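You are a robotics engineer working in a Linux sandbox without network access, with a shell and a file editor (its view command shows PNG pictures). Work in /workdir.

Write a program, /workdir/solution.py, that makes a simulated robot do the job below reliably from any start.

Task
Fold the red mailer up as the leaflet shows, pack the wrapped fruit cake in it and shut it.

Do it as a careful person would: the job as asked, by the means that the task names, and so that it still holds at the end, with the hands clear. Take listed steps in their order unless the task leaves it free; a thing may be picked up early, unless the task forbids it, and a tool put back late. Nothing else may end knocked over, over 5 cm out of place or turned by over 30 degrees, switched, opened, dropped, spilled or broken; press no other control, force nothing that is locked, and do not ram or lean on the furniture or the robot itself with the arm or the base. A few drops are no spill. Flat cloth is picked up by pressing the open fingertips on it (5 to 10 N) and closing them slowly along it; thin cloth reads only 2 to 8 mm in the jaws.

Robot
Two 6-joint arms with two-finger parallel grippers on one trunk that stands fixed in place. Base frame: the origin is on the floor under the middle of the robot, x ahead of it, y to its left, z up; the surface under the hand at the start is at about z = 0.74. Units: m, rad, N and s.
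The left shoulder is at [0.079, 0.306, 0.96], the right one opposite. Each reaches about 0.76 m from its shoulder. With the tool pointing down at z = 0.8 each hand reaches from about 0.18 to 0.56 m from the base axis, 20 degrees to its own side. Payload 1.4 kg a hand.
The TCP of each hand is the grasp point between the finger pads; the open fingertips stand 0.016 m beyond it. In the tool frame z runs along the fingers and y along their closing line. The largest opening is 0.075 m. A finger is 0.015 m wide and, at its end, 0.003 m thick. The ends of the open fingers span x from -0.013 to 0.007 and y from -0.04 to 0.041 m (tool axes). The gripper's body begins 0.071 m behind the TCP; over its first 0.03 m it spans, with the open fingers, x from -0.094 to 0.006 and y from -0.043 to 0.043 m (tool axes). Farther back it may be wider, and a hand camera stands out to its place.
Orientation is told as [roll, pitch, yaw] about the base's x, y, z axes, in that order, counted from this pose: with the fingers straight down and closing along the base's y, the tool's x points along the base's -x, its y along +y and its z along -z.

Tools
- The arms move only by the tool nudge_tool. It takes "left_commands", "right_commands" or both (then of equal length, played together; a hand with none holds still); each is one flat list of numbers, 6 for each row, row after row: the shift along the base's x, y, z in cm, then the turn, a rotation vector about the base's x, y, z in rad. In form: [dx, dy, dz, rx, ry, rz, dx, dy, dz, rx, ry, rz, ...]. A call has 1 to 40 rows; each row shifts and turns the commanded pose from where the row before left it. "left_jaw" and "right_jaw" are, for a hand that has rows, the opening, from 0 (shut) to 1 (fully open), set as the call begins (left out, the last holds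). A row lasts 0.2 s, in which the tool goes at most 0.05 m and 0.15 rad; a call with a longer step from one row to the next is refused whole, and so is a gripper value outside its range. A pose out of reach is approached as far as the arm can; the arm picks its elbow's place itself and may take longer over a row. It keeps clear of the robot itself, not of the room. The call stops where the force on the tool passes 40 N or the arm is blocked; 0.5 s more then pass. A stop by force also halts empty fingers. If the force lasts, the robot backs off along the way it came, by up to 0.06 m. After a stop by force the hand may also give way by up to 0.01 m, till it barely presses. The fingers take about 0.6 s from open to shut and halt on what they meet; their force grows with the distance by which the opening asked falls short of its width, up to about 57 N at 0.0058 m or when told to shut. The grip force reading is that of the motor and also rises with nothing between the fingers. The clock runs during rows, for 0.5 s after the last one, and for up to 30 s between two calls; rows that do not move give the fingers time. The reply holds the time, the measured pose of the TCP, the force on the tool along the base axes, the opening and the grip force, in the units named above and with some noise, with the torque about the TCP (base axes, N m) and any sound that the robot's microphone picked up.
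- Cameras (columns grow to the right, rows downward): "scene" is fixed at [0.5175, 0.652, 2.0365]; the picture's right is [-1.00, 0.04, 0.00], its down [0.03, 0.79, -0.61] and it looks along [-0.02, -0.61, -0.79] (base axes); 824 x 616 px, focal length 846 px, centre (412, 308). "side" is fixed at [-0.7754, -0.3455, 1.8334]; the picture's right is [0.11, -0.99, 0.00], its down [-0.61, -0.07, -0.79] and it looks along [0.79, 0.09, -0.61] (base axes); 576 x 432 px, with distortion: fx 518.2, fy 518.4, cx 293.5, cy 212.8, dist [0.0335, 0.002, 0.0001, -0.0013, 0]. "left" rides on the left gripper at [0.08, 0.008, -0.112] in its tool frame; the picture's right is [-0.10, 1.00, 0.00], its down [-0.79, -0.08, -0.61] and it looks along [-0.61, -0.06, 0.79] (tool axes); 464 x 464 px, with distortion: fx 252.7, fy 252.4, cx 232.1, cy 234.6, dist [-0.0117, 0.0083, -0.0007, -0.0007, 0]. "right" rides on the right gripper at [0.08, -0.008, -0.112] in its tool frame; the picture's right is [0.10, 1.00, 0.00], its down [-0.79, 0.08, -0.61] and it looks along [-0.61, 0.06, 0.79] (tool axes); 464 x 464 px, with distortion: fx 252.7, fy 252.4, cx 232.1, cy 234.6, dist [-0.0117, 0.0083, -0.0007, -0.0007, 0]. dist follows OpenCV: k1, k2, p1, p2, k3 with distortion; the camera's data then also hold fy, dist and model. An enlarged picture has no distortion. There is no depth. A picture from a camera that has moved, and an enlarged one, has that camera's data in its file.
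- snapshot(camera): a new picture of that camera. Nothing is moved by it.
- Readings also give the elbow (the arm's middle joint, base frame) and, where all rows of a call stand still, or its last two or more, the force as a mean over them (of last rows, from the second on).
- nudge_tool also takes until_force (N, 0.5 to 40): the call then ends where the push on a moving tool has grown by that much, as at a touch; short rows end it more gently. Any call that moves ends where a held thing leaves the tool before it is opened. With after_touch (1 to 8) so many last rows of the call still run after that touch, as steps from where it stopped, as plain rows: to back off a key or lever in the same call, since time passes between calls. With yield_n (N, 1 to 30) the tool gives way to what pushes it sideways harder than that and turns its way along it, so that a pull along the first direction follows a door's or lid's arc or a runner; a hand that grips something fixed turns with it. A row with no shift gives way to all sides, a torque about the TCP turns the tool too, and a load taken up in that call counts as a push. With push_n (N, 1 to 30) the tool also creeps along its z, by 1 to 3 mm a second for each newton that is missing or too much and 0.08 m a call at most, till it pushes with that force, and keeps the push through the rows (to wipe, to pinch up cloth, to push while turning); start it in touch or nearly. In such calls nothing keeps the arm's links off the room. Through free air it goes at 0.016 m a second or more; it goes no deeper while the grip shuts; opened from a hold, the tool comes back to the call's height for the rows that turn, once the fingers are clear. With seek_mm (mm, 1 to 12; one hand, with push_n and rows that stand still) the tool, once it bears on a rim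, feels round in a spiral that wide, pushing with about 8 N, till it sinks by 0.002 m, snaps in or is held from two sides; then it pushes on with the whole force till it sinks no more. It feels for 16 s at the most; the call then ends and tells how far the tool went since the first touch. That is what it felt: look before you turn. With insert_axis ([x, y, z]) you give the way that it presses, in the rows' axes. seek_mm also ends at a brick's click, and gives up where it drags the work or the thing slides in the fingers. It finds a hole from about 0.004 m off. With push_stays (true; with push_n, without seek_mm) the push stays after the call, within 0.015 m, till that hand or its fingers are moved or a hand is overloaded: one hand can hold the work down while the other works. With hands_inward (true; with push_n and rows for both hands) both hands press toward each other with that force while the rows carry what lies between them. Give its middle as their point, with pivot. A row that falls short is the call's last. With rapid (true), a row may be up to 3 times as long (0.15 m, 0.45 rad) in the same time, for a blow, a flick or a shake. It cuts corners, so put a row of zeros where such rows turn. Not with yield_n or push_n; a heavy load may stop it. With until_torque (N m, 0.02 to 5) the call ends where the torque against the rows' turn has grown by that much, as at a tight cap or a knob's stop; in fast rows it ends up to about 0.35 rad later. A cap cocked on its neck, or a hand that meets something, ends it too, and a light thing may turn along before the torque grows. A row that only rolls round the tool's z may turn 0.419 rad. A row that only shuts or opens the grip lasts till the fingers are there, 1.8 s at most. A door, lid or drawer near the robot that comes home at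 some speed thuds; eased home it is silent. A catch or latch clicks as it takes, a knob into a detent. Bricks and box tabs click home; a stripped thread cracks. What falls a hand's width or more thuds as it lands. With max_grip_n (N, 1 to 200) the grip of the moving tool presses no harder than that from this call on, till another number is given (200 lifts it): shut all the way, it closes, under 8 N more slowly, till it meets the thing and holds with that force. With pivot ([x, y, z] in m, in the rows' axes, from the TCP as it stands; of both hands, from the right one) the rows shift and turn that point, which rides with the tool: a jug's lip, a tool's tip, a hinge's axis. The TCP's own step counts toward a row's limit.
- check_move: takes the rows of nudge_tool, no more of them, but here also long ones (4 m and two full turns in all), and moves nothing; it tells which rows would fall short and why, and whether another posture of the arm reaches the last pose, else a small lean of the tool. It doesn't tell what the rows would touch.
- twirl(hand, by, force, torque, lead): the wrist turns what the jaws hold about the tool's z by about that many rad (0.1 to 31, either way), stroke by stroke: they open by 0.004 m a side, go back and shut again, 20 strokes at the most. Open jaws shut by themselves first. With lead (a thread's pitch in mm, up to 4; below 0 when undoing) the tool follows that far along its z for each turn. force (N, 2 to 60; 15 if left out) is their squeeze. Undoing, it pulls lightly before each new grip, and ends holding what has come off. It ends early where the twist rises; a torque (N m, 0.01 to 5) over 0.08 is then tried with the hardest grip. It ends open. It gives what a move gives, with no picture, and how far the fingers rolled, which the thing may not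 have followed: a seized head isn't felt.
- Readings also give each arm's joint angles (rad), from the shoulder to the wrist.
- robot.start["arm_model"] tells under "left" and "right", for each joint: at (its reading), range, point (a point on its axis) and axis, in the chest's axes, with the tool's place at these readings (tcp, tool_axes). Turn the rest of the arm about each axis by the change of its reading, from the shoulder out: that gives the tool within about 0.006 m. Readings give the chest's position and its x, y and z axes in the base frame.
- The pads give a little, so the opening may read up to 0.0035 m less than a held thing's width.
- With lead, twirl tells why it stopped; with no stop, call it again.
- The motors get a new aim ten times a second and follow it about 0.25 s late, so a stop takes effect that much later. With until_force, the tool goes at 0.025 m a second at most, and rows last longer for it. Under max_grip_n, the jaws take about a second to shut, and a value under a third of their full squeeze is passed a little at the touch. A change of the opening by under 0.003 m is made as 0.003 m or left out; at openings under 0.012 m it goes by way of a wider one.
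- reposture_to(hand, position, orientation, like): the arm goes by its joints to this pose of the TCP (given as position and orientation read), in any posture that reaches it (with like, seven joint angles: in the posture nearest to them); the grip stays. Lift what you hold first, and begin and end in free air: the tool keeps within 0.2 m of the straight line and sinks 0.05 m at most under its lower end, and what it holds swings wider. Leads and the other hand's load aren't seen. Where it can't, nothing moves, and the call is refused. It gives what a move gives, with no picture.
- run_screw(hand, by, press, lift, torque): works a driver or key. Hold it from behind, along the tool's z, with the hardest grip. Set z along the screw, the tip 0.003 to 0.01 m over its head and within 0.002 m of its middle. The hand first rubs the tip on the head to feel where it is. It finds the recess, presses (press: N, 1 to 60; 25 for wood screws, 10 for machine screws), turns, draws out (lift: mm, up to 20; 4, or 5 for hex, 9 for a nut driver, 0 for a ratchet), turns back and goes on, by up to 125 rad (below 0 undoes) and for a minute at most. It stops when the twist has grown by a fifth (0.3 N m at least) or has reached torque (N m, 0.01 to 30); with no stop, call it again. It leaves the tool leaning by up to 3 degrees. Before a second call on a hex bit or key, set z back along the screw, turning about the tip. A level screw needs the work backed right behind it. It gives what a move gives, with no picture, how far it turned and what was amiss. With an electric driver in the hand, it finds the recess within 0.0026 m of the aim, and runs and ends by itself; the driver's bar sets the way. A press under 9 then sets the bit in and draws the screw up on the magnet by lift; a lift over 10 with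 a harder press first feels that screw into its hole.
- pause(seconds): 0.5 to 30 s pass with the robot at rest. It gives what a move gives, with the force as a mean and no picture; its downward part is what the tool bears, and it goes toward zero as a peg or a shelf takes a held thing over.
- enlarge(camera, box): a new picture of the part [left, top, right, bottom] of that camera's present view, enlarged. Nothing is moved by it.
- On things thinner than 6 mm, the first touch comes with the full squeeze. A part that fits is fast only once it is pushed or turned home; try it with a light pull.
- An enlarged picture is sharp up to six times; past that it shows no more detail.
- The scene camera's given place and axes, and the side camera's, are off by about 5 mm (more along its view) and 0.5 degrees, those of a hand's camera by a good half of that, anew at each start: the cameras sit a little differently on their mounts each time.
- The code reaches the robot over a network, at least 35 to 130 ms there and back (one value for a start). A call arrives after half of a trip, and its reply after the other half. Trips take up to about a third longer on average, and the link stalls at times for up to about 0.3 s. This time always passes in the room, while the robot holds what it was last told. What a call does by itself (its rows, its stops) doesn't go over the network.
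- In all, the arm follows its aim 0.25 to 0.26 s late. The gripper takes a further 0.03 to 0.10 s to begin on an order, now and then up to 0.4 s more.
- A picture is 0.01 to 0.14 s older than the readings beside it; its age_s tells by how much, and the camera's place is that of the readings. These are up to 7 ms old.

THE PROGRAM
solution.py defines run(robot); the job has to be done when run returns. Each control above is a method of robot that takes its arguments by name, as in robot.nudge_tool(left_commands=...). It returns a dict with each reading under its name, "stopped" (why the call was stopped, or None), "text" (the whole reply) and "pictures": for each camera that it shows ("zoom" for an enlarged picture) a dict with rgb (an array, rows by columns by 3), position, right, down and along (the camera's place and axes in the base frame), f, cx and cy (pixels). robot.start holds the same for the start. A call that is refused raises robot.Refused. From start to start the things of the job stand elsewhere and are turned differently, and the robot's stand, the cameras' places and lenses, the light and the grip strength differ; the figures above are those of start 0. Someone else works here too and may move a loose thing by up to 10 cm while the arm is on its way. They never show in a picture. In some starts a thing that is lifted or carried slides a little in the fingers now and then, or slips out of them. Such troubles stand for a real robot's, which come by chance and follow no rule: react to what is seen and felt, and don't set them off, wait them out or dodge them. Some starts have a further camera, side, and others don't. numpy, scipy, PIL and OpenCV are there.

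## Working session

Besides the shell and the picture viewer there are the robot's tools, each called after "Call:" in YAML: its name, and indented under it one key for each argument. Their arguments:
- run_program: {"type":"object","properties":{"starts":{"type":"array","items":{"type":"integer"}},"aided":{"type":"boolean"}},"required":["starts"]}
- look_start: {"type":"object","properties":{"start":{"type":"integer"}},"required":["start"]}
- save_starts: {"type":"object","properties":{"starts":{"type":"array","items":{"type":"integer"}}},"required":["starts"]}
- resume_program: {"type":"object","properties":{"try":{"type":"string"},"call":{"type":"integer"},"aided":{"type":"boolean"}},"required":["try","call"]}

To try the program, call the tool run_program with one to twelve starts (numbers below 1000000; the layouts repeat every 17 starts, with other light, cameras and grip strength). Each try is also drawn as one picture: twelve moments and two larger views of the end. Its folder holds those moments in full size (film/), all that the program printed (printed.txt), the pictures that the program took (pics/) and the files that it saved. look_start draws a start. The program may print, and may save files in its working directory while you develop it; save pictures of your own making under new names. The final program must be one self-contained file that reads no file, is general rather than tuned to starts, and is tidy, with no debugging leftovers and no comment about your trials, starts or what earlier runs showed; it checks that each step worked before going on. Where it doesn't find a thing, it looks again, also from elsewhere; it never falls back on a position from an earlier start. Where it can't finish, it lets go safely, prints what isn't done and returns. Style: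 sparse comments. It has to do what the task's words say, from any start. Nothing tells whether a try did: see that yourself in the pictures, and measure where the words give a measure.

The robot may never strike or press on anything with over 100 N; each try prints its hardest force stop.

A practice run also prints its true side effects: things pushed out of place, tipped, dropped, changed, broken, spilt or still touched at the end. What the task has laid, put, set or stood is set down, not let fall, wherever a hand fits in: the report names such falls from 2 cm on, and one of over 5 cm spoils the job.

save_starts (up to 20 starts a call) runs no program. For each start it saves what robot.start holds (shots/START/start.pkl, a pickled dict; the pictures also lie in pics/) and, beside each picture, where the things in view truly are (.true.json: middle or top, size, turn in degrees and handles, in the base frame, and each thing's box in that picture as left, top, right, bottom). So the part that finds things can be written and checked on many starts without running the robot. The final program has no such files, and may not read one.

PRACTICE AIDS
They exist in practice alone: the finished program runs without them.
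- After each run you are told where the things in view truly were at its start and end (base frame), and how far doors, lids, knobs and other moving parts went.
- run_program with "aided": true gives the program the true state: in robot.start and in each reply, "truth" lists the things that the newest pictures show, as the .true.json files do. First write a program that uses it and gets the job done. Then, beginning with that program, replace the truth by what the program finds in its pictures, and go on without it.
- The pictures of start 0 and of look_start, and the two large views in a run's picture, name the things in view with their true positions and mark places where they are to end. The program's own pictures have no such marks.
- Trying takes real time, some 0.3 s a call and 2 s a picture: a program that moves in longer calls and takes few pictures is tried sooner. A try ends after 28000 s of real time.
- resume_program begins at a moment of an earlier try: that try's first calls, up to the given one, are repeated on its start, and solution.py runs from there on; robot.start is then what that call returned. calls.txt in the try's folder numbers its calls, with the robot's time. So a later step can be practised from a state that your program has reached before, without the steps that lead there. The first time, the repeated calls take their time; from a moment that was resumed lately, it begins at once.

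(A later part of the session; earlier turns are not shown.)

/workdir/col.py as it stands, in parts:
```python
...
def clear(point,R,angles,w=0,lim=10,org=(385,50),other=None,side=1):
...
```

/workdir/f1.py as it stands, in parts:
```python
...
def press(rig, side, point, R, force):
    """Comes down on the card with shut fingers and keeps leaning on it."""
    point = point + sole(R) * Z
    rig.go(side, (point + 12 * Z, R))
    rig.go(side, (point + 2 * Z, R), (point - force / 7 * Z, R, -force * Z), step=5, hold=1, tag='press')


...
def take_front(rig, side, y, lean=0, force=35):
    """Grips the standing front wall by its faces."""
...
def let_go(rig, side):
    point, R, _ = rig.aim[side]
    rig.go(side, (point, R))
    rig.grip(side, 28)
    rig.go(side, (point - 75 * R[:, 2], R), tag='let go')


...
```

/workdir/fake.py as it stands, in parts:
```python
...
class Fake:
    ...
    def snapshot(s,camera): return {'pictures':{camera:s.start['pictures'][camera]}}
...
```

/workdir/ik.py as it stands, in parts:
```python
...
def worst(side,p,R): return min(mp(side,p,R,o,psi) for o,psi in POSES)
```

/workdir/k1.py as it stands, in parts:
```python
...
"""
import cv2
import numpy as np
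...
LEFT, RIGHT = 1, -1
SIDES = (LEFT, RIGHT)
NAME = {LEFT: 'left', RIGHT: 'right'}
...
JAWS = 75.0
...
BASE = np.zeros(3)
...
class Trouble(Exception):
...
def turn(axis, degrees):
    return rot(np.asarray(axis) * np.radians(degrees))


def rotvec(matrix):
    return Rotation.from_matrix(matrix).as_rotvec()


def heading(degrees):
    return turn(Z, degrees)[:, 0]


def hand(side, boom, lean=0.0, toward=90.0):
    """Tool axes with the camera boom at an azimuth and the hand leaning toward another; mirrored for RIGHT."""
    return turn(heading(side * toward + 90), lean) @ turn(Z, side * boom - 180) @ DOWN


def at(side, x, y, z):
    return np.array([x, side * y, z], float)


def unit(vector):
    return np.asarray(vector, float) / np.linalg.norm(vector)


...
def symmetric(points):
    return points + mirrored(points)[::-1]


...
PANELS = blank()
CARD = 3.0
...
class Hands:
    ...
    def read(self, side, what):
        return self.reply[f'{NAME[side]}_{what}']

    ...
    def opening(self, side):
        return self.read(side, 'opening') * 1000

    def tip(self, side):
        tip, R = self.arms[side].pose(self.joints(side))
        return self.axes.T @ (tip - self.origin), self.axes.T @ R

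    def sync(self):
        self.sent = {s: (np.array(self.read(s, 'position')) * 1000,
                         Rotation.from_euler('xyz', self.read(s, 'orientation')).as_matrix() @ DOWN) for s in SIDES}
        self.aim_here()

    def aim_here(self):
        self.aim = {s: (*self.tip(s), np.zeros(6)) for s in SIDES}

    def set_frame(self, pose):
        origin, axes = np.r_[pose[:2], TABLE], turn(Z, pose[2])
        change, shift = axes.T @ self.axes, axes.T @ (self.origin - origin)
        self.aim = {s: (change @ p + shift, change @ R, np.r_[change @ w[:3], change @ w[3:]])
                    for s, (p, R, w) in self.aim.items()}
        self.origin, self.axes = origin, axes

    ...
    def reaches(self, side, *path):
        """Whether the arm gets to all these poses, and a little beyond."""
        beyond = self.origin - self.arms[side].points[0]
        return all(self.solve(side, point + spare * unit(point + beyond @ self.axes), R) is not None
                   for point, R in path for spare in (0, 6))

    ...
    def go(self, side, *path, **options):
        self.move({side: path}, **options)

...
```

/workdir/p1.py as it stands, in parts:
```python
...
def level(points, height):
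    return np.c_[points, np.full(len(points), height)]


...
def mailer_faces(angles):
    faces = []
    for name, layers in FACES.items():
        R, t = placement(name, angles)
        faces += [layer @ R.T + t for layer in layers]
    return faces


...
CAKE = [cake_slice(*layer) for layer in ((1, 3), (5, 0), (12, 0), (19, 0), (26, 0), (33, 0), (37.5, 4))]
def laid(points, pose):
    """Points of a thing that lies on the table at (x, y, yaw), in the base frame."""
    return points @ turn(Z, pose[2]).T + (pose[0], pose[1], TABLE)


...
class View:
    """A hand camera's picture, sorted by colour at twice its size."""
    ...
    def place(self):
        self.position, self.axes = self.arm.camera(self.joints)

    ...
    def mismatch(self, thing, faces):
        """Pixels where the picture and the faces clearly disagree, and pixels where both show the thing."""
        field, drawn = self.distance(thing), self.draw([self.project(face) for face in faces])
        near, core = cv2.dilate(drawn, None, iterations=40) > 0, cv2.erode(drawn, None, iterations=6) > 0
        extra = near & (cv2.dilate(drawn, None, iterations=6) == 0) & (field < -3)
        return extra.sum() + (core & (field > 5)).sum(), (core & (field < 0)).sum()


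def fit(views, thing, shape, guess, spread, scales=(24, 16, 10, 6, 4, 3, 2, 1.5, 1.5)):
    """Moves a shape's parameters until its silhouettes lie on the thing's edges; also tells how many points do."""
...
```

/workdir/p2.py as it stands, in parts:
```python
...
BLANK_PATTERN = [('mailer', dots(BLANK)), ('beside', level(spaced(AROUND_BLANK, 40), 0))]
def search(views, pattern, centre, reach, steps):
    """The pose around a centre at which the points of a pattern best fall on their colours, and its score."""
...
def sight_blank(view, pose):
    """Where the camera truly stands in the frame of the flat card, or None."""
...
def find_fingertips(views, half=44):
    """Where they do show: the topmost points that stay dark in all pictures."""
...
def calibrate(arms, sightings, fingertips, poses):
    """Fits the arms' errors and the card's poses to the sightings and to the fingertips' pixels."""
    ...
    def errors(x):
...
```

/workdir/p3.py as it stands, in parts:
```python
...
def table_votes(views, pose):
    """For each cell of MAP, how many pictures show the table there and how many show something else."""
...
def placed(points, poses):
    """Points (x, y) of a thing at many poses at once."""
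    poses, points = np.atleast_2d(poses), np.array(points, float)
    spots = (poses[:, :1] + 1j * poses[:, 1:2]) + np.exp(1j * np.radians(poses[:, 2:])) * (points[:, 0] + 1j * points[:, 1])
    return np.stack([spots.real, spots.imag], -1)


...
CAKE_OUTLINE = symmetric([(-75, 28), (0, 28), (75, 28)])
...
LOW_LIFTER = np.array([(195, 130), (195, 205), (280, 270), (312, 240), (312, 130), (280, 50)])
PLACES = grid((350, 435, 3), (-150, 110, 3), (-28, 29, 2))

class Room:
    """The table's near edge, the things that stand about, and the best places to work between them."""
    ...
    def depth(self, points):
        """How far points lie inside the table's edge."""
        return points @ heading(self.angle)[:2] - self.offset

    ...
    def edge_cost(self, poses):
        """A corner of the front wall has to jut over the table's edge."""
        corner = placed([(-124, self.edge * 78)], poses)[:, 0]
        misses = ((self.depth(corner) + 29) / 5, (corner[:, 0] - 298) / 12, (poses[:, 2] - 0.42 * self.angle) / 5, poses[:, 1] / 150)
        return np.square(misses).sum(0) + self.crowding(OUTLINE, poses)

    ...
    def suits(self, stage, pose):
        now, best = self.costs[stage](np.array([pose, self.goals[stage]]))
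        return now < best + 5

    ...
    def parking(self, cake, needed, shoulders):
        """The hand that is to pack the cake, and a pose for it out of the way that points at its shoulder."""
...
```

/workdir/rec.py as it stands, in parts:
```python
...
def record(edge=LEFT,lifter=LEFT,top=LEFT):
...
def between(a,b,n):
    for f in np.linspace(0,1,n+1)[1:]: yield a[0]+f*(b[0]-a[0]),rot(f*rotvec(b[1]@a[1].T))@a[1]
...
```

```bash
cd /workdir && sed -i 's/(poses\[:, 2\] - 0.42 \* self.angle) \/ 5/(poses[:, 2] - 0.6 * self.angle) \/ 5/; s/PLACES = grid((350, 435, 3), (-150, 110, 3), (-28, 29, 2))/PLACES = grid((350, 435, 3), (-159, 110, 3), (-30, 31, 2))/' p3.py && cat > p4.py <<'EOF'


def cake_dots(xs):
    return np.array([(x, y, z) for x in xs for y in (-14, 14) for z in (22, 32)], float)


CAKE_PATTERN = [('cream', cake_dots((-60, -45))), ('green', cake_dots((-13, 13))), ('cream', cake_dots((45, 60)))]
FOLDS = list(PANELS)[1:]


def find_cake(views, centre, reach):
    """The pose of the cake on the table within reach of a centre, or None."""
    found = [(*search([view], CAKE_PATTERN, centre, (*reach, 90), (11, 11, 15)), view) for view in views]
    found = sorted((one for one in found if one[1] > 0.5), key=lambda one: -one[1])
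    for guess, _, _ in found:
        seeing = [view for pose, _, view in found if np.linalg.norm((pose - guess)[:2]) < 40]
        pose, good, count = fit(seeing, 'cake', lambda x: [laid(face, x) for face in CAKE], guess, (15, 15, 10))
        find_cake.info = len(seeing), good, count
        if good > max(30, 0.55 * count):
            return pose
    return None


def fit_mailer(views, pose, angles, loose):
    """The mailer's pose and folds nearest to a guess, after the share of its pixels that they do not explain."""
    def shape(x):
        return [laid(face, x) for face in mailer_faces(dict(zip(FOLDS, x[3:])))]

    guess, spread = [*pose, *(angles[name] for name in FOLDS)], [10, 10, 5, *(20 if name in loose else 3 for name in FOLDS)]
    x = fit(views, 'mailer', shape, guess, spread)[0]
    wrong, right = np.sum([view.mismatch('mailer', shape(x)) for view in views], 0)
    return wrong / (wrong + right + 1), x[:3], dict(zip(FOLDS, x[3:]))


def find_mailer(views, pose, angles, outcome):
    """Tries the folds that a step should have left and those before it; searches around if neither fits."""
    return min((fit_mailer(views, pose, guess, outcome) for guess in ({**angles, **outcome}, angles)[:1 + bool(outcome)]), key=lambda found: found[0])


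OVERVIEW = [{LEFT: ((390, 300, 320), (195, 30, 195)), RIGHT: ((360, -170, 320), (180, 22, 180))},
            {LEFT: ((360, 130, 320), (180, 22, 180)), RIGHT: ((410, -220, 320), (170, 38, 170))}]
AROUND = {LEFT: [(199, 25, 149), (111, 35, 111), (89, 35, 159), (67, 35, 137)],
          RIGHT: [(177, 22, 177), (199, 35, 129), (243, 35, 173), (89, 35, 159)]}
CLOSE = [((0, 190, 150), (170, 8, 90)), ((-10, 70, 120), (180, 24, 180)), ((-30, 30, 150), (90, 0, 90)), ((-20, 90, 130), (90, 28, 100)),
         ((-20, 20, 170), (235, 14, 130)), ((50, 110, 150), (215, 42, 115)), ((110, 90, 130), (150, 35, 125))]


class Eyes:
    """Takes the hand cameras' pictures, and calibrates the arms on the flat card."""

    def __init__(self, robot, rig):
        self.robot, self.rig = robot, rig
        self.views, self.sightings, self.fingertips, self.poses = [], [], [], []

    def view(self, side):
        picture = self.robot.snapshot(camera=NAME[side])['pictures'][NAME[side]]
        return View(picture, self.rig.arms[side], self.rig.opening(side))

    def views_from(self, poses):
        self.rig.move({side: [pose] for side, pose in poses.items()}, hold=2)
        return [self.view(side) for side in poses]

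    def sight(self, views):
        """Calibrates anew with these pictures of the flat card, and tells how many showed it well."""
        pose, before = self.poses[-1], len(self.sightings)
        for view in views:
            found = sight_blank(view, pose) or sight_blank(view, search([view], BLANK_PATTERN, pose, (150, 150, 16), (15, 15, 4))[0])
            self.sightings += [(view, *found, len(self.poses) - 1)] if found else []
        self.poses = list(calibrate(list(self.rig.arms.values()), self.sightings, self.fingertips, self.poses))
        for view in self.views:
            view.place()
        self.rig.aim_here()
        return len(self.sightings) - before

    def facing(self, side, target, R, height=295):
        """A pose over the free middle of the table from which the camera has the target in its open field."""
        eye, sight = R @ self.rig.arms[side].eye, R @ (-0.24, 0, 0.97)
        x, y, _ = np.r_[target[:2], 0] + sight * (height + eye[2]) / sight[2] - eye
        return at(side, np.clip(x, 300, 450), np.clip(side * y, -110, 260), height), R

    def circle(self, target):
        """Pictures of a spot on the table from all around."""
        rig, views = self.rig, []
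        rig.set_frame(BASE)
        for side in SIDES[::-1]:
            rig.go(-side, (at(-side, 370, 380, 310), hand(-side, 180, 25, 180)))
            for axes in AROUND[side]:
                pose = self.facing(side, target, hand(side, *axes))
                views += self.views_from({side: pose}) if rig.reaches(side, pose) else []
        return views

    def overview(self):
        self.rig.set_frame(BASE)
        return [view for poses in OVERVIEW for view in self.views_from({s: (point, hand(s, *axes)) for s, (point, axes) in poses.items()})]

    def spot_blank(self, views):
        guesses = [(*search([view], BLANK_PATTERN, (450, 0, 0), (250, 400, 180), (25, 25, 8)), view) for view in views]
        return next(([pose] for pose, _, view in sorted(guesses, key=lambda guess: -guess[1]) if sight_blank(view, pose)), [])

    def survey(self):
        """Looks over the table and finds the flat card."""
        rig = self.rig
        self.views = [View(self.robot.start['pictures'][NAME[s]], rig.arms[s], rig.opening(s)) for s in SIDES]
        rig.move({s: [((max(rig.aim[s][0][0], 345), rig.aim[s][0][1], 315), hand(s, 180, 24, 180))] for s in SIDES}, jaws=JAWS)
        self.views += self.overview()
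        self.poses = self.spot_blank(self.views) or self.spot_blank(self.circle((400, -100)))
        if not self.poses:
            raise Trouble('the flat mailer was not found')
        self.sight(self.views)
        self.views += self.circle(laid(50 * X, self.poses[0]))
        for arm in rig.arms.values():
            own = [view for view in self.views if view.arm is arm]
            self.fingertips.append((own[0], find_fingertips(own)))
        self.sight([view for view in self.views if all(view is not old[0] for old in self.sightings)])

    def study(self, pose, home):
        """Calibrates on the flat card in the postures that the work will need."""
        rig = self.rig
        rig.set_frame(home)
        views = self.views_from({s: ready(s) for s in SIDES})
        for side in SIDES:
            rig.go(-side, ready(-side, True))
            for point, axes in CLOSE:
                views += self.views_from({side: (at(side, *point), hand(side, *axes))})
            rig.go(side, ready(side, True))
        self.poses.append(pose)
        if self.sight(views) < len(views) / 2:
            raise Trouble('the flat mailer was not seen well enough')
EOF
cat > f2.py <<'EOF'


def ready(side, wide=False):
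    """A pose clear of the mailer at every stage, from which the camera sees it."""
    if wide:
        return at(side, 25, 215, 275), hand(side, 90, 40, 112)
    return at(side, 25, 178, 275), hand(side, 90, 26, 120)


DRAG_SPOTS = symmetric([(0, 75), (0, 140), (0, 208), (93, 70), (93, 133), (184, 0.1), (184, 70), (195, 120)])


def drag(rig, room, route):
    """Slides the flat card along as much of a route as two fingertips far apart can follow."""
    rig.set_frame(BASE)
    axes = {s: hand(s, 150, 18, 140) for s in SIDES}
    for count in range(len(route), 1, -1):
        tracks = [level(track, CARD) for track in placed(DRAG_SPOTS, route[:count]).swapaxes(0, 1)
                  if room.depth(track).min() > 25 and room.clear(track).min() > 95 and track[:, 0].min() > 280]
        left, right = ([track for track in tracks if rig.reaches(s, *((point, axes[s]) for point in track))] for s in SIDES)
        pairs = [(a, b) for a in left for b in right if (a - b)[:, 1].min() > 150]
        if pairs:
            break
    else:
        raise Trouble('the fingers find no hold on the flat mailer')
    tracks = dict(zip(SIDES, max(pairs, key=lambda pair: np.linalg.norm(pair[0][0] - pair[1][0]))))
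    rig.move({s: [(tracks[s][0] + 130 * Z, axes[s]), (tracks[s][0] + 50 * Z, axes[s])] for s in SIDES}, jaws=0)
    for s in SIDES:
        press(rig, s, tracks[s][0], axes[s], 11)
    rig.move({s: [(np.r_[point[:2], rig.aim[s][0][2]], axes[s], 4 * unit(way) - 11 * Z)
                  for point, way in zip(tracks[s][1:], np.diff(tracks[s], axis=0))] for s in SIDES}, step=15, hold=2, tag='dragged')
    rig.move({s: [(rig.aim[s][0], None, -8 * Z), (rig.aim[s][0] + 8 * Z, None), (rig.aim[s][0] + 130 * Z, None)] for s in SIDES})
    return route[count - 1]


def moved(point, R, pose, start):
    """A hand's pose in the frame of a thing at its start, once it has gone with the thing to another pose."""
    spin = turn(Z, pose[2] - start[2])
    return np.r_[(pose - start)[:2], 0] @ turn(Z, start[2]) + spin @ point, spin @ R


def carry(rig, route):
    """Slides the mailer along a route by its standing front wall."""
    side = LEFT if route[:, 1].mean() > -10 else RIGHT
    grip, R = take_front(rig, side, 40, 10)
    rig.go(side, *[moved(grip, R, pose, route[0]) for pose in route[1:]], step=15, hold=2, tag='carried')
    let_go(rig, side)
    return route[-1]


CAKE_GRASPS = [(turn(Z, end) @ (along, 0, 20), turn(Z, end) @ turn(X, tilt) @ hand(LEFT, 0, lean, 0))
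               for along, tilt, lean in ((0, 0, 25), (0, 0, 35), (0, 0, 44), (0, 10, 35), (0, -10, 35), (22, 0, 44), (22, 10, 44),
                                         (22, -10, 44), (48, 0, 44)) for end in (0, 180)]
CAKE_WEIGHT = 3.5 * Z


def over(grasp, height):
    point, R = grasp
    return point + height * (Z - R[:, 2] * (0.5, 0.5, 0)), R


def cake_grasp(rig, sides, grasps):
    """The first hand and grasp, in the cake's frame, that are in reach, or None."""
    return next(((side, grasp) for side in sides for grasp in grasps if rig.reaches(side, grasp, over(grasp, 45))), None)


def turn_cake(rig):
    """Swings the nearer end of a cake that lies crosswise at arm's length toward the robot."""
    shoulders = {s: (rig.arms[s].points[0] - rig.origin) @ rig.axes for s in SIDES}
    side = min(SIDES, key=lambda s: np.linalg.norm(shoulders[s]))
    signs = np.r_[np.sign(shoulders[side][:2]), 1]
    azimuth = np.degrees(np.arctan2(*(shoulders[side] + signs * (50, 0, 0))[1::-1]))
    R = hand(LEFT, azimuth, 44, azimuth)
    rig.go(side, *[(signs * point, R) for point in ((100, 40, 110), (100, 8, 50), (98, 6, 18))], jaws=0, hold=1)
    rig.go(side, *[(signs * point, R) for point in ((78, 8, 18), (58, 32, 18), (30, 58, 18))], step=8, hold=1, tag='turned')
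    rig.go(side, *[(signs * point, R) for point in ((42, 72, 22), (50, 90, 110))])


def grip_cake(rig, side, grasp):
    rig.go(side, grasp, step=15, hold=1)
    rig.grip(side, 0, 5, hold=8)
    if not 30 < rig.opening(side) < 66:
        raise Trouble('the cake is not in the fingers')


def leave_cake(rig, side, opening=JAWS):
    rig.grip(side, opening, hold=3)
    rig.go(side, over(rig.aim[side][:2], 90), tag='left cake')


def shift_cake(rig, side, grasp, cake, goal):
    """Carries the gripped cake just over the table, as far toward a goal as the arm can."""
    change = goal - cake
    turns = (change[2] + 90) % 180 - 90 + np.array([0, 180, -180])
    ways = []
    for angle in turns:
        poses = [cake + share * np.r_[change[:2], angle] for share in np.linspace(0, 1, 13)]
        ways.append(list(takewhile(lambda pose: rig.reaches(side, over(moved(*grasp, pose, cake), 12)), poses)) or [cake])
    way = max(ways, key=len)
    path = [moved(*grasp, pose, cake) for pose in way]
    rig.go(side, *[(point + 12 * Z, R, CAKE_WEIGHT) for point, R in path], step=15, carrying=True, tag='shifted')
    rig.go(side, path[-1], step=5, hold=1, carrying=True)
    leave_cake(rig, side)
    return way[-1]


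def lay_cake(rig, side):
    """Carries the gripped cake round the lid, over the side wall and down on the mailer's floor."""
    grip, R, _ = rig.aim[side]
    down = turn(Y, -11) @ hand(side, 90, np.degrees(np.arccos(-R[2, 2])))
    spot, out = np.array([5, 0, CARD + 25.5]), max(side * grip[1], 250)
    way = [(grip + 15 * Z, R), (at(side, max(grip[0] - 60, 100), out, 35), R), (at(side, 40, 245, 35), R), (at(side, -15, 205, 112), down),
           (spot + (-14, 0, 84), down)]
    rig.go(side, *[(*pose, CAKE_WEIGHT) for pose in way], step=22, hold=1, carrying=True, tag='over')
    rig.go(side, (spot + (-3, 0, 20), down, CAKE_WEIGHT), step=15, carrying=True, tag='in')
    rig.go(side, (spot, down), step=6, hold=1, carrying=True, tag='down')
    rig.grip(side, 64, hold=3)
    rig.go(side, (spot + (-16, 0, 110), down), tag='out')
EOF
cat > j1.py <<'EOF'


class Job:
    """Takes the leaflet's steps in their order, and looks after each whether it worked."""

    def __init__(self, robot):
        self.rig = Hands(robot, robot.start)
        self.eyes = Eyes(robot, self.rig)
        self.pose = self.cake = self.room = None
        self.packed = False

    def withdraw(self):
        self.rig.set_frame(np.clip(self.pose, (375, -130, -8), (430, 95, 8)))
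        return self.eyes.views_from({s: ready(s, self.packed) for s in SIDES})

    def back_off(self):
        """Frees both hands after a mishap."""
        rig = self.rig
        for side in SIDES:
            if rig.opening(side) > 0.5:
                with suppress(Trouble):
                    rig.grip(side, min(rig.opening(side) + 20, JAWS))
        for side in sorted(SIDES, key=lambda s: -rig.aim[s][0][2]):
            point, R, _ = rig.aim[side]
            if point[2] < 200:
                with suppress(Trouble):
                    point = point - 50 * R[:, 2] + 10 * Z
                    rig.go(side, (point, R), (np.r_[point[:2], max(point[2], 130)], R), step=15, hold=3)
        rig.sync()

    def look(self, outcome={}):
        """Finds the mailer and its folds anew, and makes its frame that of the hands."""
        views = self.withdraw()
        _, self.pose, self.rig.angles = find_mailer(views, self.pose, self.rig.angles, outcome)
        seen = None if self.packed else find_cake(views, self.cake, (120, 120))
        self.cake = self.cake if seen is None else seen
        self.rig.set_frame(self.pose)

    def look_for_cake(self, views):
        for views in (lambda: views, self.eyes.overview, lambda: self.eyes.circle((620, 50))):
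            self.cake = find_cake(views(), (550, 0, 0), (300, 500))
            if self.cake is not None:
                return
        raise Trouble('the cake was not found')

    def map_room(self):
        eyes = self.eyes
        self.room = Room(*table_votes(eyes.views, eyes.poses[0]), eyes.poses[0], self.first_cake)

    def reach_cake(self, sides, grasps):
        """Comes over the cake until it is seen to lie between the fingers; tells the hand and grasp, or None."""
        rig, side = self.rig, None
        for _ in range(6):
            rig.set_frame(self.cake)
            found = cake_grasp(rig, [side] if side else sides, grasps)
            if not found:
                if side:
                    rig.go(side, over(rig.aim[side][:2], 70))
                return None
            if not side:
                rig.go(found[0], over(found[1], 130), jaws=JAWS)
            side, grasp = found
            views = self.eyes.views_from({side: over(grasp, 45)})
            seen = find_cake(views, self.cake, (110, 110))
            if seen is None:
                raise Trouble('the cake is not where it was')
            seen[2] = self.cake[2] + (seen[2] - self.cake[2] + 90) % 180 - 90
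            still, self.cake = np.abs(seen - self.cake).max() < 4, seen
            if still:
                rig.set_frame(self.cake)
                return found
        raise Trouble('the cake does not lie still')

    def park_cake(self, needed):
        rig = self.rig
        packer, goal = self.room.parking(self.cake, needed, {s: rig.arms[s].points[0] for s in SIDES})
        rig.set_frame(self.cake)
        if not cake_grasp(rig, SIDES, CAKE_GRASPS):
            return turn_cake(rig)
        found = self.reach_cake((packer, -packer), CAKE_GRASPS)
        if found:
            grip_cake(rig, *found)
            self.cake = shift_cake(rig, *found, self.cake, goal)

    def pack_cake(self):
        rig = self.rig
        side = LEFT if ((self.cake - self.pose) @ heading(self.pose[2] + 90)) > 0 else RIGHT
        found = self.reach_cake([side], CAKE_GRASPS[:4])
        if not found:
            return self.park_cake(self.room.needed(self.pose, {'work': self.pose}))
        grip_cake(rig, *found)
        rig.set_frame(self.pose)
        lay_cake(rig, side)
        self.packed = True

    def try_to(self, action, *arguments, outcome={}):
        try:
            action(*arguments)
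        except Trouble as trouble:
            print(f'Trying again: {trouble}')
            self.back_off()
        self.look(outcome)

    def in_the_way(self, needed):
        return not self.packed and needed(placed(CAKE_OUTLINE, self.cake)).min() < 10

    def slide(self, goal):
        route = self.room.route(self.pose, goal)
        self.pose = carry(self.rig, route) if self.rig.angles['front'] > 60 else drag(self.rig, self.room, route)

    def arrange(self, stage):
        """Gets the cake out of the way and the mailer to where the stage needs it."""
        room = self.room
        for _ in range(12):
            if room.suits(stage, self.pose) and not self.in_the_way(room.needed(self.pose, {stage: self.pose})):
                return
            needed = room.needed(self.pose, {name: room.goals[name] for name in (['edge', 'lift'] if stage == 'edge' else [stage])})
            if self.in_the_way(needed):
                self.try_to(self.park_cake, needed)
            else:
                self.try_to(self.slide, room.goals[stage])
        raise Trouble('the mailer and the cake could not be put in place')

    def fold(self, what, stage, least, outcome, action, *arguments):
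        """Repeats an action until the folds that it is to make are seen to stand."""
        for _ in range(4):
            if all(self.rig.angles[name] >= angle for name, angle in least.items()):
                return
            self.arrange(stage)
            self.try_to(action, self.rig, *arguments, outcome=outcome)
        if any(self.rig.angles[name] < angle for name, angle in least.items()):
            raise Trouble(f'{what} would not stay folded')

    def set_out(self):
        eyes = self.eyes
        eyes.survey()
        self.pose = eyes.poses[0]
        self.look_for_cake(eyes.views)
        self.first_cake = self.cake
        self.map_room()
        self.withdraw()
        self.arrange('edge')
        eyes.study(self.pose, self.room.home)
        self.pose = eyes.poses[-1]
        self.map_room()
        self.look()

    def raise_ends(self):
        edge = self.room.edge
        self.fold('the front wall', 'edge', {'front': 72}, {'front': 86}, fold_front_wall, edge, 160)
        self.fold('the back wall', 'lift', {'back': 22}, {'back': 42, 'lid': 3}, lift_back_wall, self.room.lifter)
        self.fold('the back wall', 'lift', {'back': 72}, {'back': 88, 'lid': 3}, crease_back_wall, edge, 150)

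    def turn_in_ears(self):
        edge = self.room.edge
        for side in (-edge, edge):
            ears = ('front ear', side), ('back ear', side)
            self.fold('an ear', 'work', dict.fromkeys(ears, 50), {**dict.fromkeys(ears, 85), 'front': 80, 'back': 80}, fold_ears, side, edge)

    def lock_sides(self):
        rig, edge = self.rig, self.room.edge
        self.fold('an end wall', 'work', {'front': 83, 'back': 83}, {'front': 86, 'back': 86}, square_walls, edge, 0)
        for side in (edge, -edge):
            outer = 'outer', side
            self.fold('a side wall', 'work', {outer: 22}, {outer: 33}, crease_side, side)
            self.fold('a side wall', 'work', {outer: 82}, {outer: 90, ('rim', side): 81, ('inner', side): 98, 'front': 89, 'back': 89}, roll_side, side)

    def pack(self):
        for _ in range(5):
            self.arrange('work')
            self.try_to(self.pack_cake)
            if self.packed:
                return
        raise Trouble('the cake could not be packed')

    def shut(self):
        side = LEFT if self.room.home[1] > -30 else RIGHT
        for s in SIDES:
            self.fold('a lid wing', 'work', {('wing', s): 80}, {('wing', s): 90}, fold_wing, s, 152)
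        self.fold('the tuck flap', 'work', {'flap': 50}, {'flap': 62, 'lid': -4}, crease_flap, side, 114)
        self.fold('the lid', 'work', {'lid': 35}, {'lid': 50}, crease_lid, side)
        self.fold('the lid', 'work', {'lid': 85, 'flap': 80}, {'lid': 90, 'flap': 90}, tuck_flap, side)
EOF
sed -i 's/^import cv2$/from contextlib import suppress\nfrom itertools import takewhile\n\nimport cv2/' k1.py
cat > dev.py <<'EOF'


import pickle, os, time
TN={'front wall':'front','back wall':'back','lid':'lid','tuck flap':'flap'}
for _s in SIDES:
    for _a,_b in (('front ear','front ear'),('back ear','back ear'),('outer wall','outer'),('wall top','rim'),('inner wall','inner'),('lid wing','wing')): TN[NAME[_s]+' '+_a]=(_b,_s)
def sn(k): return k[:2] if isinstance(k,str) else 'RL'[k[1]>0]+(k[0][0]+'e' if 'ear' in k[0] else k[0][0])
def f1(v): return '['+' '.join('%.1f'%x for x in v)+']'
def f0(v): return '['+' '.join('%d'%round(x) for x in v)+']'
class T:
    ang={}; shown={}; box=None; cake=None; gauge=None; log=[]; marks=[]; calls=0; tilt=0; ctilt=0; cz=0
def note(reply):
    for t in reply.get('truth',[]):
        if t['name']=='red mailer': T.box=np.r_[np.array(t['centre'][:2])*1000,t['yaw']+90]; T.tilt=t['tilt']
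        elif 'cake' in t['name']: T.cake=np.r_[np.array(t['centre'][:2])*1000,t['yaw']]; T.ctilt=t['tilt']; T.cz=t['centre'][2]*1000-740
        elif t['name'][11:] in TN: T.ang[TN[t['name'][11:]]]=t['now']
def mine(p):
    a,b=T.gauge; return np.r_[b[:2]+turn(Z,b[2]-a[2])[:2,:2]@(p-a)[:2],p[2]+b[2]-a[2]]
def wrap(d,m=360): return np.r_[d[:2],(d[2]+m/2)%m-m/2]
class Spy:
    def __init__(s,robot): s.r=robot; s.start=robot.start; s.Refused=robot.Refused; note(s.start)
    def __getattr__(s,name):
        def call(**k):
            r=getattr(s.r,name)(**k); T.calls+=1; note(r); return r
        return call
_Hands=Hands
class Hands(_Hands):
    def move(s,paths,tag=None,**k):
        try: _Hands.move(s,paths,**k)
        except Trouble as e:
            s.say('TROUBLE %s %s'%(tag,e),paths); raise
        if tag: s.say(tag,paths)
        elif s.extra(): print('  ',s.extra())
    def extra(s):
        return ''.join(' <'+l[:150]+'>' for l in s.reply['text'].split('\n') if l and not l.startswith(('t:','left_','right_','left joints','right joints','chest','stops so','stopped')))
    def say(s,tag,hs=()):
        o='   '+tag
        for h in hs: o+=' %s%s e%s F%s w%.1f'%(NAME[h][0],f0(s.tip(h)[0]),f0(s.tip(h)[0]-s.aim[h][0]),f0(s.axes.T@s.reply.get(NAME[h]+'_mean force',s.read(h,'ft_force'))),s.opening(h))
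        if T.gauge is not None and T.box is not None:
            for nm,p,tl in (('box',T.box,T.tilt),('cake',T.cake,T.ctilt)):
                if np.abs(p-T.shown.get(nm,0)).max()>1.5 or abs(tl-T.shown.get(nm+'t',0))>1:
                    q=mine(p); o+=' %s%s/%d'%(nm,f0(wrap(np.r_[(s.axes.T@(np.r_[q[:2],740]-s.origin))[:2],q[2]-np.degrees(rotvec(s.axes)[2])])),tl); T.shown[nm]=p; T.shown[nm+'t']=tl
        for k,v in T.ang.items():
            if abs(v-T.shown.get(k,0))>1.5: o+=' %s=%d'%(sn(k),round(v)); T.shown[k]=v
        print(o+s.extra())
_Eyes=Eyes
class Eyes(_Eyes):
    def view(s,side):
        pic=s.robot.snapshot(camera=NAME[side])['pictures'][NAME[side]]; H=s.rig
        T.log.append(dict(side=side,pic=pic,w=H.opening(side),err=H.arms[side].errors.copy(),box=T.box,cake=T.cake,ang=dict(T.ang),gauge=T.gauge,call=T.calls,ctilt=T.ctilt))
        v=View(pic,H.arms[side],H.opening(side)); v.n=len(T.log)-1; return v
    def sight(s,views):
        n=_Eyes.sight(s,views); T.gauge=None if T.box is None else (T.box,s.poses[-1])
        print('cal %d/%d'%(n,len(views)),*map(f1,s.poses),'true',T.box,'rms %.2f'%np.sqrt(np.mean(calibrate.left**2))); return n
_find_mailer=find_mailer
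def find_mailer(views,pose,angles,outcome):
    t=time.time(); bad,p,a=_find_mailer(views,pose,angles,outcome); T.marks.append(('mailer',[v.n for v in views],pose,dict(angles),outcome,p,a))
    o='look #%d bad %.3f %s'%(T.calls,bad,f0(p))
    if T.gauge is None: print(o,*['%s=%d'%(sn(k),round(a[k])) for k in a if k in outcome or abs(a[k]-angles[k])>3]); return bad,p,a
    e=wrap(p-mine(T.box)); print(o,'err',f1(e),*['%s=%d(%d)'%(sn(k),round(a[k]),round(T.ang[k])) for k in a if k in outcome or abs(a[k]-T.ang[k])>5])
    if CHEAT:
        a={k:(T.ang[k] if abs(a[k]-T.ang[k])>3 else a[k]) for k in a}
        if np.abs(e).max()>5: p=p-e; print('   (true pose used)')
        bad=0
    return bad,p,a
_find_cake=find_cake
def find_cake(views,centre,reach):
    p=_find_cake(views,centre,reach); T.marks.append(('cake',[getattr(v,'n',-1) for v in views],centre,reach,p))
    print('   cake',None if p is None else (f0(p),_find_cake.info if hasattr(_find_cake,'info') else find_cake.info,f1(wrap(p-mine(T.cake),180)) if T.gauge else ''))
    if CHEAT and T.gauge and len(views)==1 and (p is None or np.abs(wrap(p-mine(T.cake),180)).max()>6): p=mine(T.cake); print('   (true cake used)')
    return p
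_Job=Job
class Job(_Job):
    def map_room(s):
        _Job.map_room(s); r=s.room; print('room',r.angle,'%.0f'%r.offset,*map(f0,r.goals.values()),NAME[r.lifter])
    def try_to(s,action,*a,**k):
        print('>',action.__name__,*[x for x in a if isinstance(x,int)],'#%d'%T.calls,'t%.0f'%s.rig.reply['t']); s.save()
        if STOP(s,action): raise SystemExit
        _Job.try_to(s,action,*a,**k)
    def save(s):
        T.marks.append(('state',T.calls,dict(pose=s.pose,cake=s.cake,angles=dict(s.rig.angles),packed=s.packed,gauge=T.gauge,err={k:a.errors for k,a in s.rig.arms.items()},sent=dict(s.rig.sent),room={k:getattr(s.room,k) for k in ('angle','offset','edge','home','lifter','goals')})))
def dump(robot):
    st={k:v for k,v in robot.start.items()}
    for l in T.log: l['pic']=dict(l['pic'],rgb=cv2.imencode('.png',l['pic']['rgb'],[cv2.IMWRITE_PNG_COMPRESSION,1])[1])
    pickle.dump((st,T.log,T.marks),open('log.pkl','wb'))
CHEAT=True
STOP=lambda job,action: False
EOF
cat > x1.py <<'EOF'


def run(robot):
    job = Job(Spy(robot))
    try:
        for part in (job.set_out, job.raise_ends, job.turn_in_ears, job.lock_sides, job.pack, job.shut): part()
        print('DONE')
    except Trouble as e: print('GAVE UP', e)
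    except SystemExit: pass
    finally:
        dump(robot)
EOF
echo 'cat k1.py f1.py p1.py p2.py p3.py f2.py p4.py j1.py dev.py "$@" > solution.py' > b.sh; sh b.sh x1.py; python3 -c "import solution"; python3 syn.py | sed 's/\. / /g; s/\.\]/]/g; s/  */ /g; s/\[99 99 99 2.\]//' | sed -n '3p;5p;8p;13p;15p;17p'
```

```text
2 r [374 84 -26]  | [392 42 0] [99 61 43 99] | [395 54 2] [49 96 95 61] | cake -73 l [648 246 -5] 32 24 62 route 43
4 r [ 371 -141 -28]  | [ 398 -117 -2] [94 99 86 99] | [ 416 -102 0] [47 99 99 84] | cake -57 l [616 102 -20] 38 -36 148 (-1, array([ 648., -202., 9])) route 60
7 r [371 51 -28]  | [389 -27 0] [99 24 19 99] | [392 0 0] [99 37 86 61] | cake -131 l [656 150 -14] 16 38 35 route 84
12 l [371 42 -28]  | [392 48 0] [95 99 99 99] | [404 72 -2] [20 99 99 70] | cake -30 r [ 616 -282 2] 28 24 37 route 89
14 r [371 6 -28]  | [392 18 0] [29 99 78 99] | [425 66 -6] [ 9 99 99 76] | cake 66 l [624 246 -5] 37 -51 178 (1, array([664., 134., -15])) route 81
16 r [374 72 -26]  | [392 0 0] [99 54 21 99] | [392 0 0] [63 94 71 61] | cake -182 l [656 198 -10] 30 30 57 route 103
```

```bash
cd /workdir && cat > t23.py <<'EOF'
exec(open('rec.py').read().split("if __name__")[0])
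log,S=record(LEFT,RIGHT,LEFT); seen=set()
for step,tag,h,a,b,w,other,wo in log:
    first=(step,h) not in seen; seen.add((step,h))
    if not(first or tag=='READY'): continue
    ang=S[step][tag=='READY']; n=max(2,int(np.linalg.norm(a[0]-b[0])/12)); worst={}
    for k,(p,R) in enumerate(between(a,b,n)):
        for item in clear(p,R,ang,w,lim=22,side=h,other=None if tag=='READY' else (*other[:2],wo)).split('; '):
            if item:
                name,val=item.rsplit(' ',1); d=float(val.split('@')[0])
                if d<worst.get(name,(99,))[0]: worst[name]=(d,'%s %s (%d/%d)'%(name,val,k+1,n))
    if worst: print(step,'end' if tag=='READY' else 'begin',NAME[h],a[0],b[0],[v[1] for v in worst.values()])
EOF
python3 t23.py
```

```text
front begin left [ 25. 178. 275.] [-135.   88.  100.] ['shelf 29 (21/21)']
```

Call:
run_program:
  starts: [2]
  aided: true

```text
start 2: the program crashed; ended at 38 s after 25 calls; force stops 0; side effects: none; picture: runs/067_start2/film.png
truly, at the start (base frame, m): red mailer middle [0.37, -0.065, 0.741], turned -117.0 degrees; wrapped fruit cake middle [0.632, 0.167, 0.759], turned 20.0 degrees; red mailer inside top [0.374, -0.066, 0.743], turned -117.0 degrees; red mailer left front ear middle [0.35, 0.095, 0.741], turned to -0.0 degrees (shut 90.0, open 0.0); red mailer right outer wall middle [0.306, -0.189, 0.741], turned to 0.0 degrees (shut 90.0, open 0.0); red mailer right front ear middle [0.228, -0.14, 0.741], turned to -0.0 degrees (shut 90.0, open 0.0); red mailer right wall top middle [0.29, -0.22, 0.741], turned to 0.0 degrees (shut 90.0, open 0.0); red mailer front wall middle [0.288, -0.022, 0.741], turned to 0.0 degrees (shut 90.0, open 0.0); red mailer right inner wall middle [0.275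, -0.25, 0.741], turned to 0.0 degrees (shut 90.0, open 0.0); red mailer right back ear middle [0.391, -0.224, 0.741], turned to 0.0 degrees (shut 90.0, open 0.0); red mailer left outer wall middle [0.435, 0.06, 0.741], turned to 0.0 degrees (shut 90.0, open 0.0); red mailer left wall top middle [0.451, 0.091, 0.741], turned to 0.0 degrees (shut 90.0, open 0.0); red mailer back wall middle [0.453, -0.107, 0.741], turned to -0.0 degrees (shut 90.0, open 0.0); red mailer left inner wall middle [0.466, 0.121, 0.741], turned to 0.0 degrees (shut 90.0, open 0.0); red mailer right lid wing middle [0.48, -0.256, 0.741], turned to 0.0 degrees (shut 90.0, open 0.0); red mailer lid middle [0.534, -0.149, 0.741], turned to -0.0 degrees (shut 90.0, open 0.0)
truly, at the end (base frame, m): red mailer middle [0.37, -0.065, 0.741], turned -117.0 degrees; wrapped fruit cake middle [0.632, 0.167, 0.759], turned 20.0 degrees; red mailer inside top [0.374, -0.066, 0.743], turned -117.0 degrees; red mailer left front ear middle [0.35, 0.095, 0.741], turned to -0.0 degrees (shut 90.0, open 0.0); red mailer front wall middle [0.288, -0.022, 0.741], turned to 0.0 degrees (shut 90.0, open 0.0); leaflet middle [0.263, -0.553, 0.873], turned -125.0 degrees; red mailer left outer wall middle [0.435, 0.06, 0.741], turned to 0.0 degrees (shut 90.0, open 0.0); red mailer left wall top middle [0.451, 0.091, 0.741], turned to 0.0 degrees (shut 90.0, open 0.0); red mailer left inner wall middle [0.466, 0.121, 0.741], turned to 0.0 degrees (shut 90.0, open 0.0); red mailer right back ear middle [0.391, -0.224, 0.741], turned to 0.0 degrees (shut 90.0, open 0.0); red mailer right lid wing middle [0.48, -0.256, 0.741], turned to 0.0 degrees (shut 90.0, open 0.0); red mailer right inner wall middle [0.275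, -0.25, 0.741], turned to 0.0 degrees (shut 90.0, open 0.0); red mailer right wall top middle [0.29, -0.22, 0.741], turned to 0.0 degrees (shut 90.0, open 0.0); red mailer right outer wall middle [0.306, -0.189, 0.741], turned to 0.0 degrees (shut 90.0, open 0.0); red mailer left back ear middle [0.513, 0.011, 0.741], turned to 0.0 degrees (shut 90.0, open 0.0); red mailer right front ear middle [0.228, -0.14, 0.741], turned to -0.0 degrees (shut 90.0, open 0.0)
truly, parts that move: red mailer left front ear turns from 90 (shut) to 0 (open) degrees: -0 at the start, -0 to -0 on the way, -0 at the end; red mailer right outer wall turns from 90 (shut) to 0 (open) degrees: 0 at the start, 0 to 0 on the way, 0 at the end; red mailer right front ear turns from 90 (shut) to 0 (open) degrees: -0 at the start, -0 to -0 on the way, -0 at the end; red mailer right wall top turns from 90 (shut) to 0 (open) degrees: 0 at the start, 0 to 0 on the way, 0 at the end; red mailer front wall turns from 90 (shut) to 0 (open) degrees: 0 at the start, 0 to 0 on the way, 0 at the end; red mailer right inner wall turns from 90 (shut) to 0 (open) degrees: 0 at the start, 0 to 0 on the way, 0 at the end; red mailer right back ear turns from 90 (shut) to 0 (open) degrees: 0 at the start, 0 to 0 on the way, 0 at the end; red mailer left outer wall turns from 90 (shut) to 0 (open) degrees: 0 at the start, 0 to 0 on the way, 0 at the end
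cal 5/6 [367.8 -78.8 -29.9] true [370. -65. -27.] rms 0.75
cal 8/9 [367.0 -73.2 -28.8] true [370. -65. -27.] rms 0.73
Traceback (most recent call last):
  File "solution.py", line 1558, in run
    for part in (job.set_out, job.raise_ends, job.turn_in_ears, job.lock_sides, job.pack, job.shut): part()
                                                                                                     ~~~~^^
  File "solution.py", line 1421, in set_out
    self.look_for_cake(eyes.views)
    ~~~~~~~~~~~~~~~~~~^^^^^^^^^^^^
  File "solution.py", line 1324, in look_for_cake
    self.cake = find_cake(views(), (550, 0, 0), (300, 500))
                ~~~~~~~~~^^^^^^^^^^^^^^^^^^^^^^^^^^^^^^^^^^
  File "solution.py", line 1533, in find_cake
    p=_find_cake(views,centre,reach); T.marks.append(('cake',[getattr(v,'n',-1) for v in views],centre,reach,p))
  File "solution.py", line 1168, in find_cake
    found = [(*search([view], CAKE_PATTERN, centre, (*reach, 90), (11, 11, 15)), view) for view in views]
                                                                                                   ^^^^^
TypeError: 'function' object is not iterable
```

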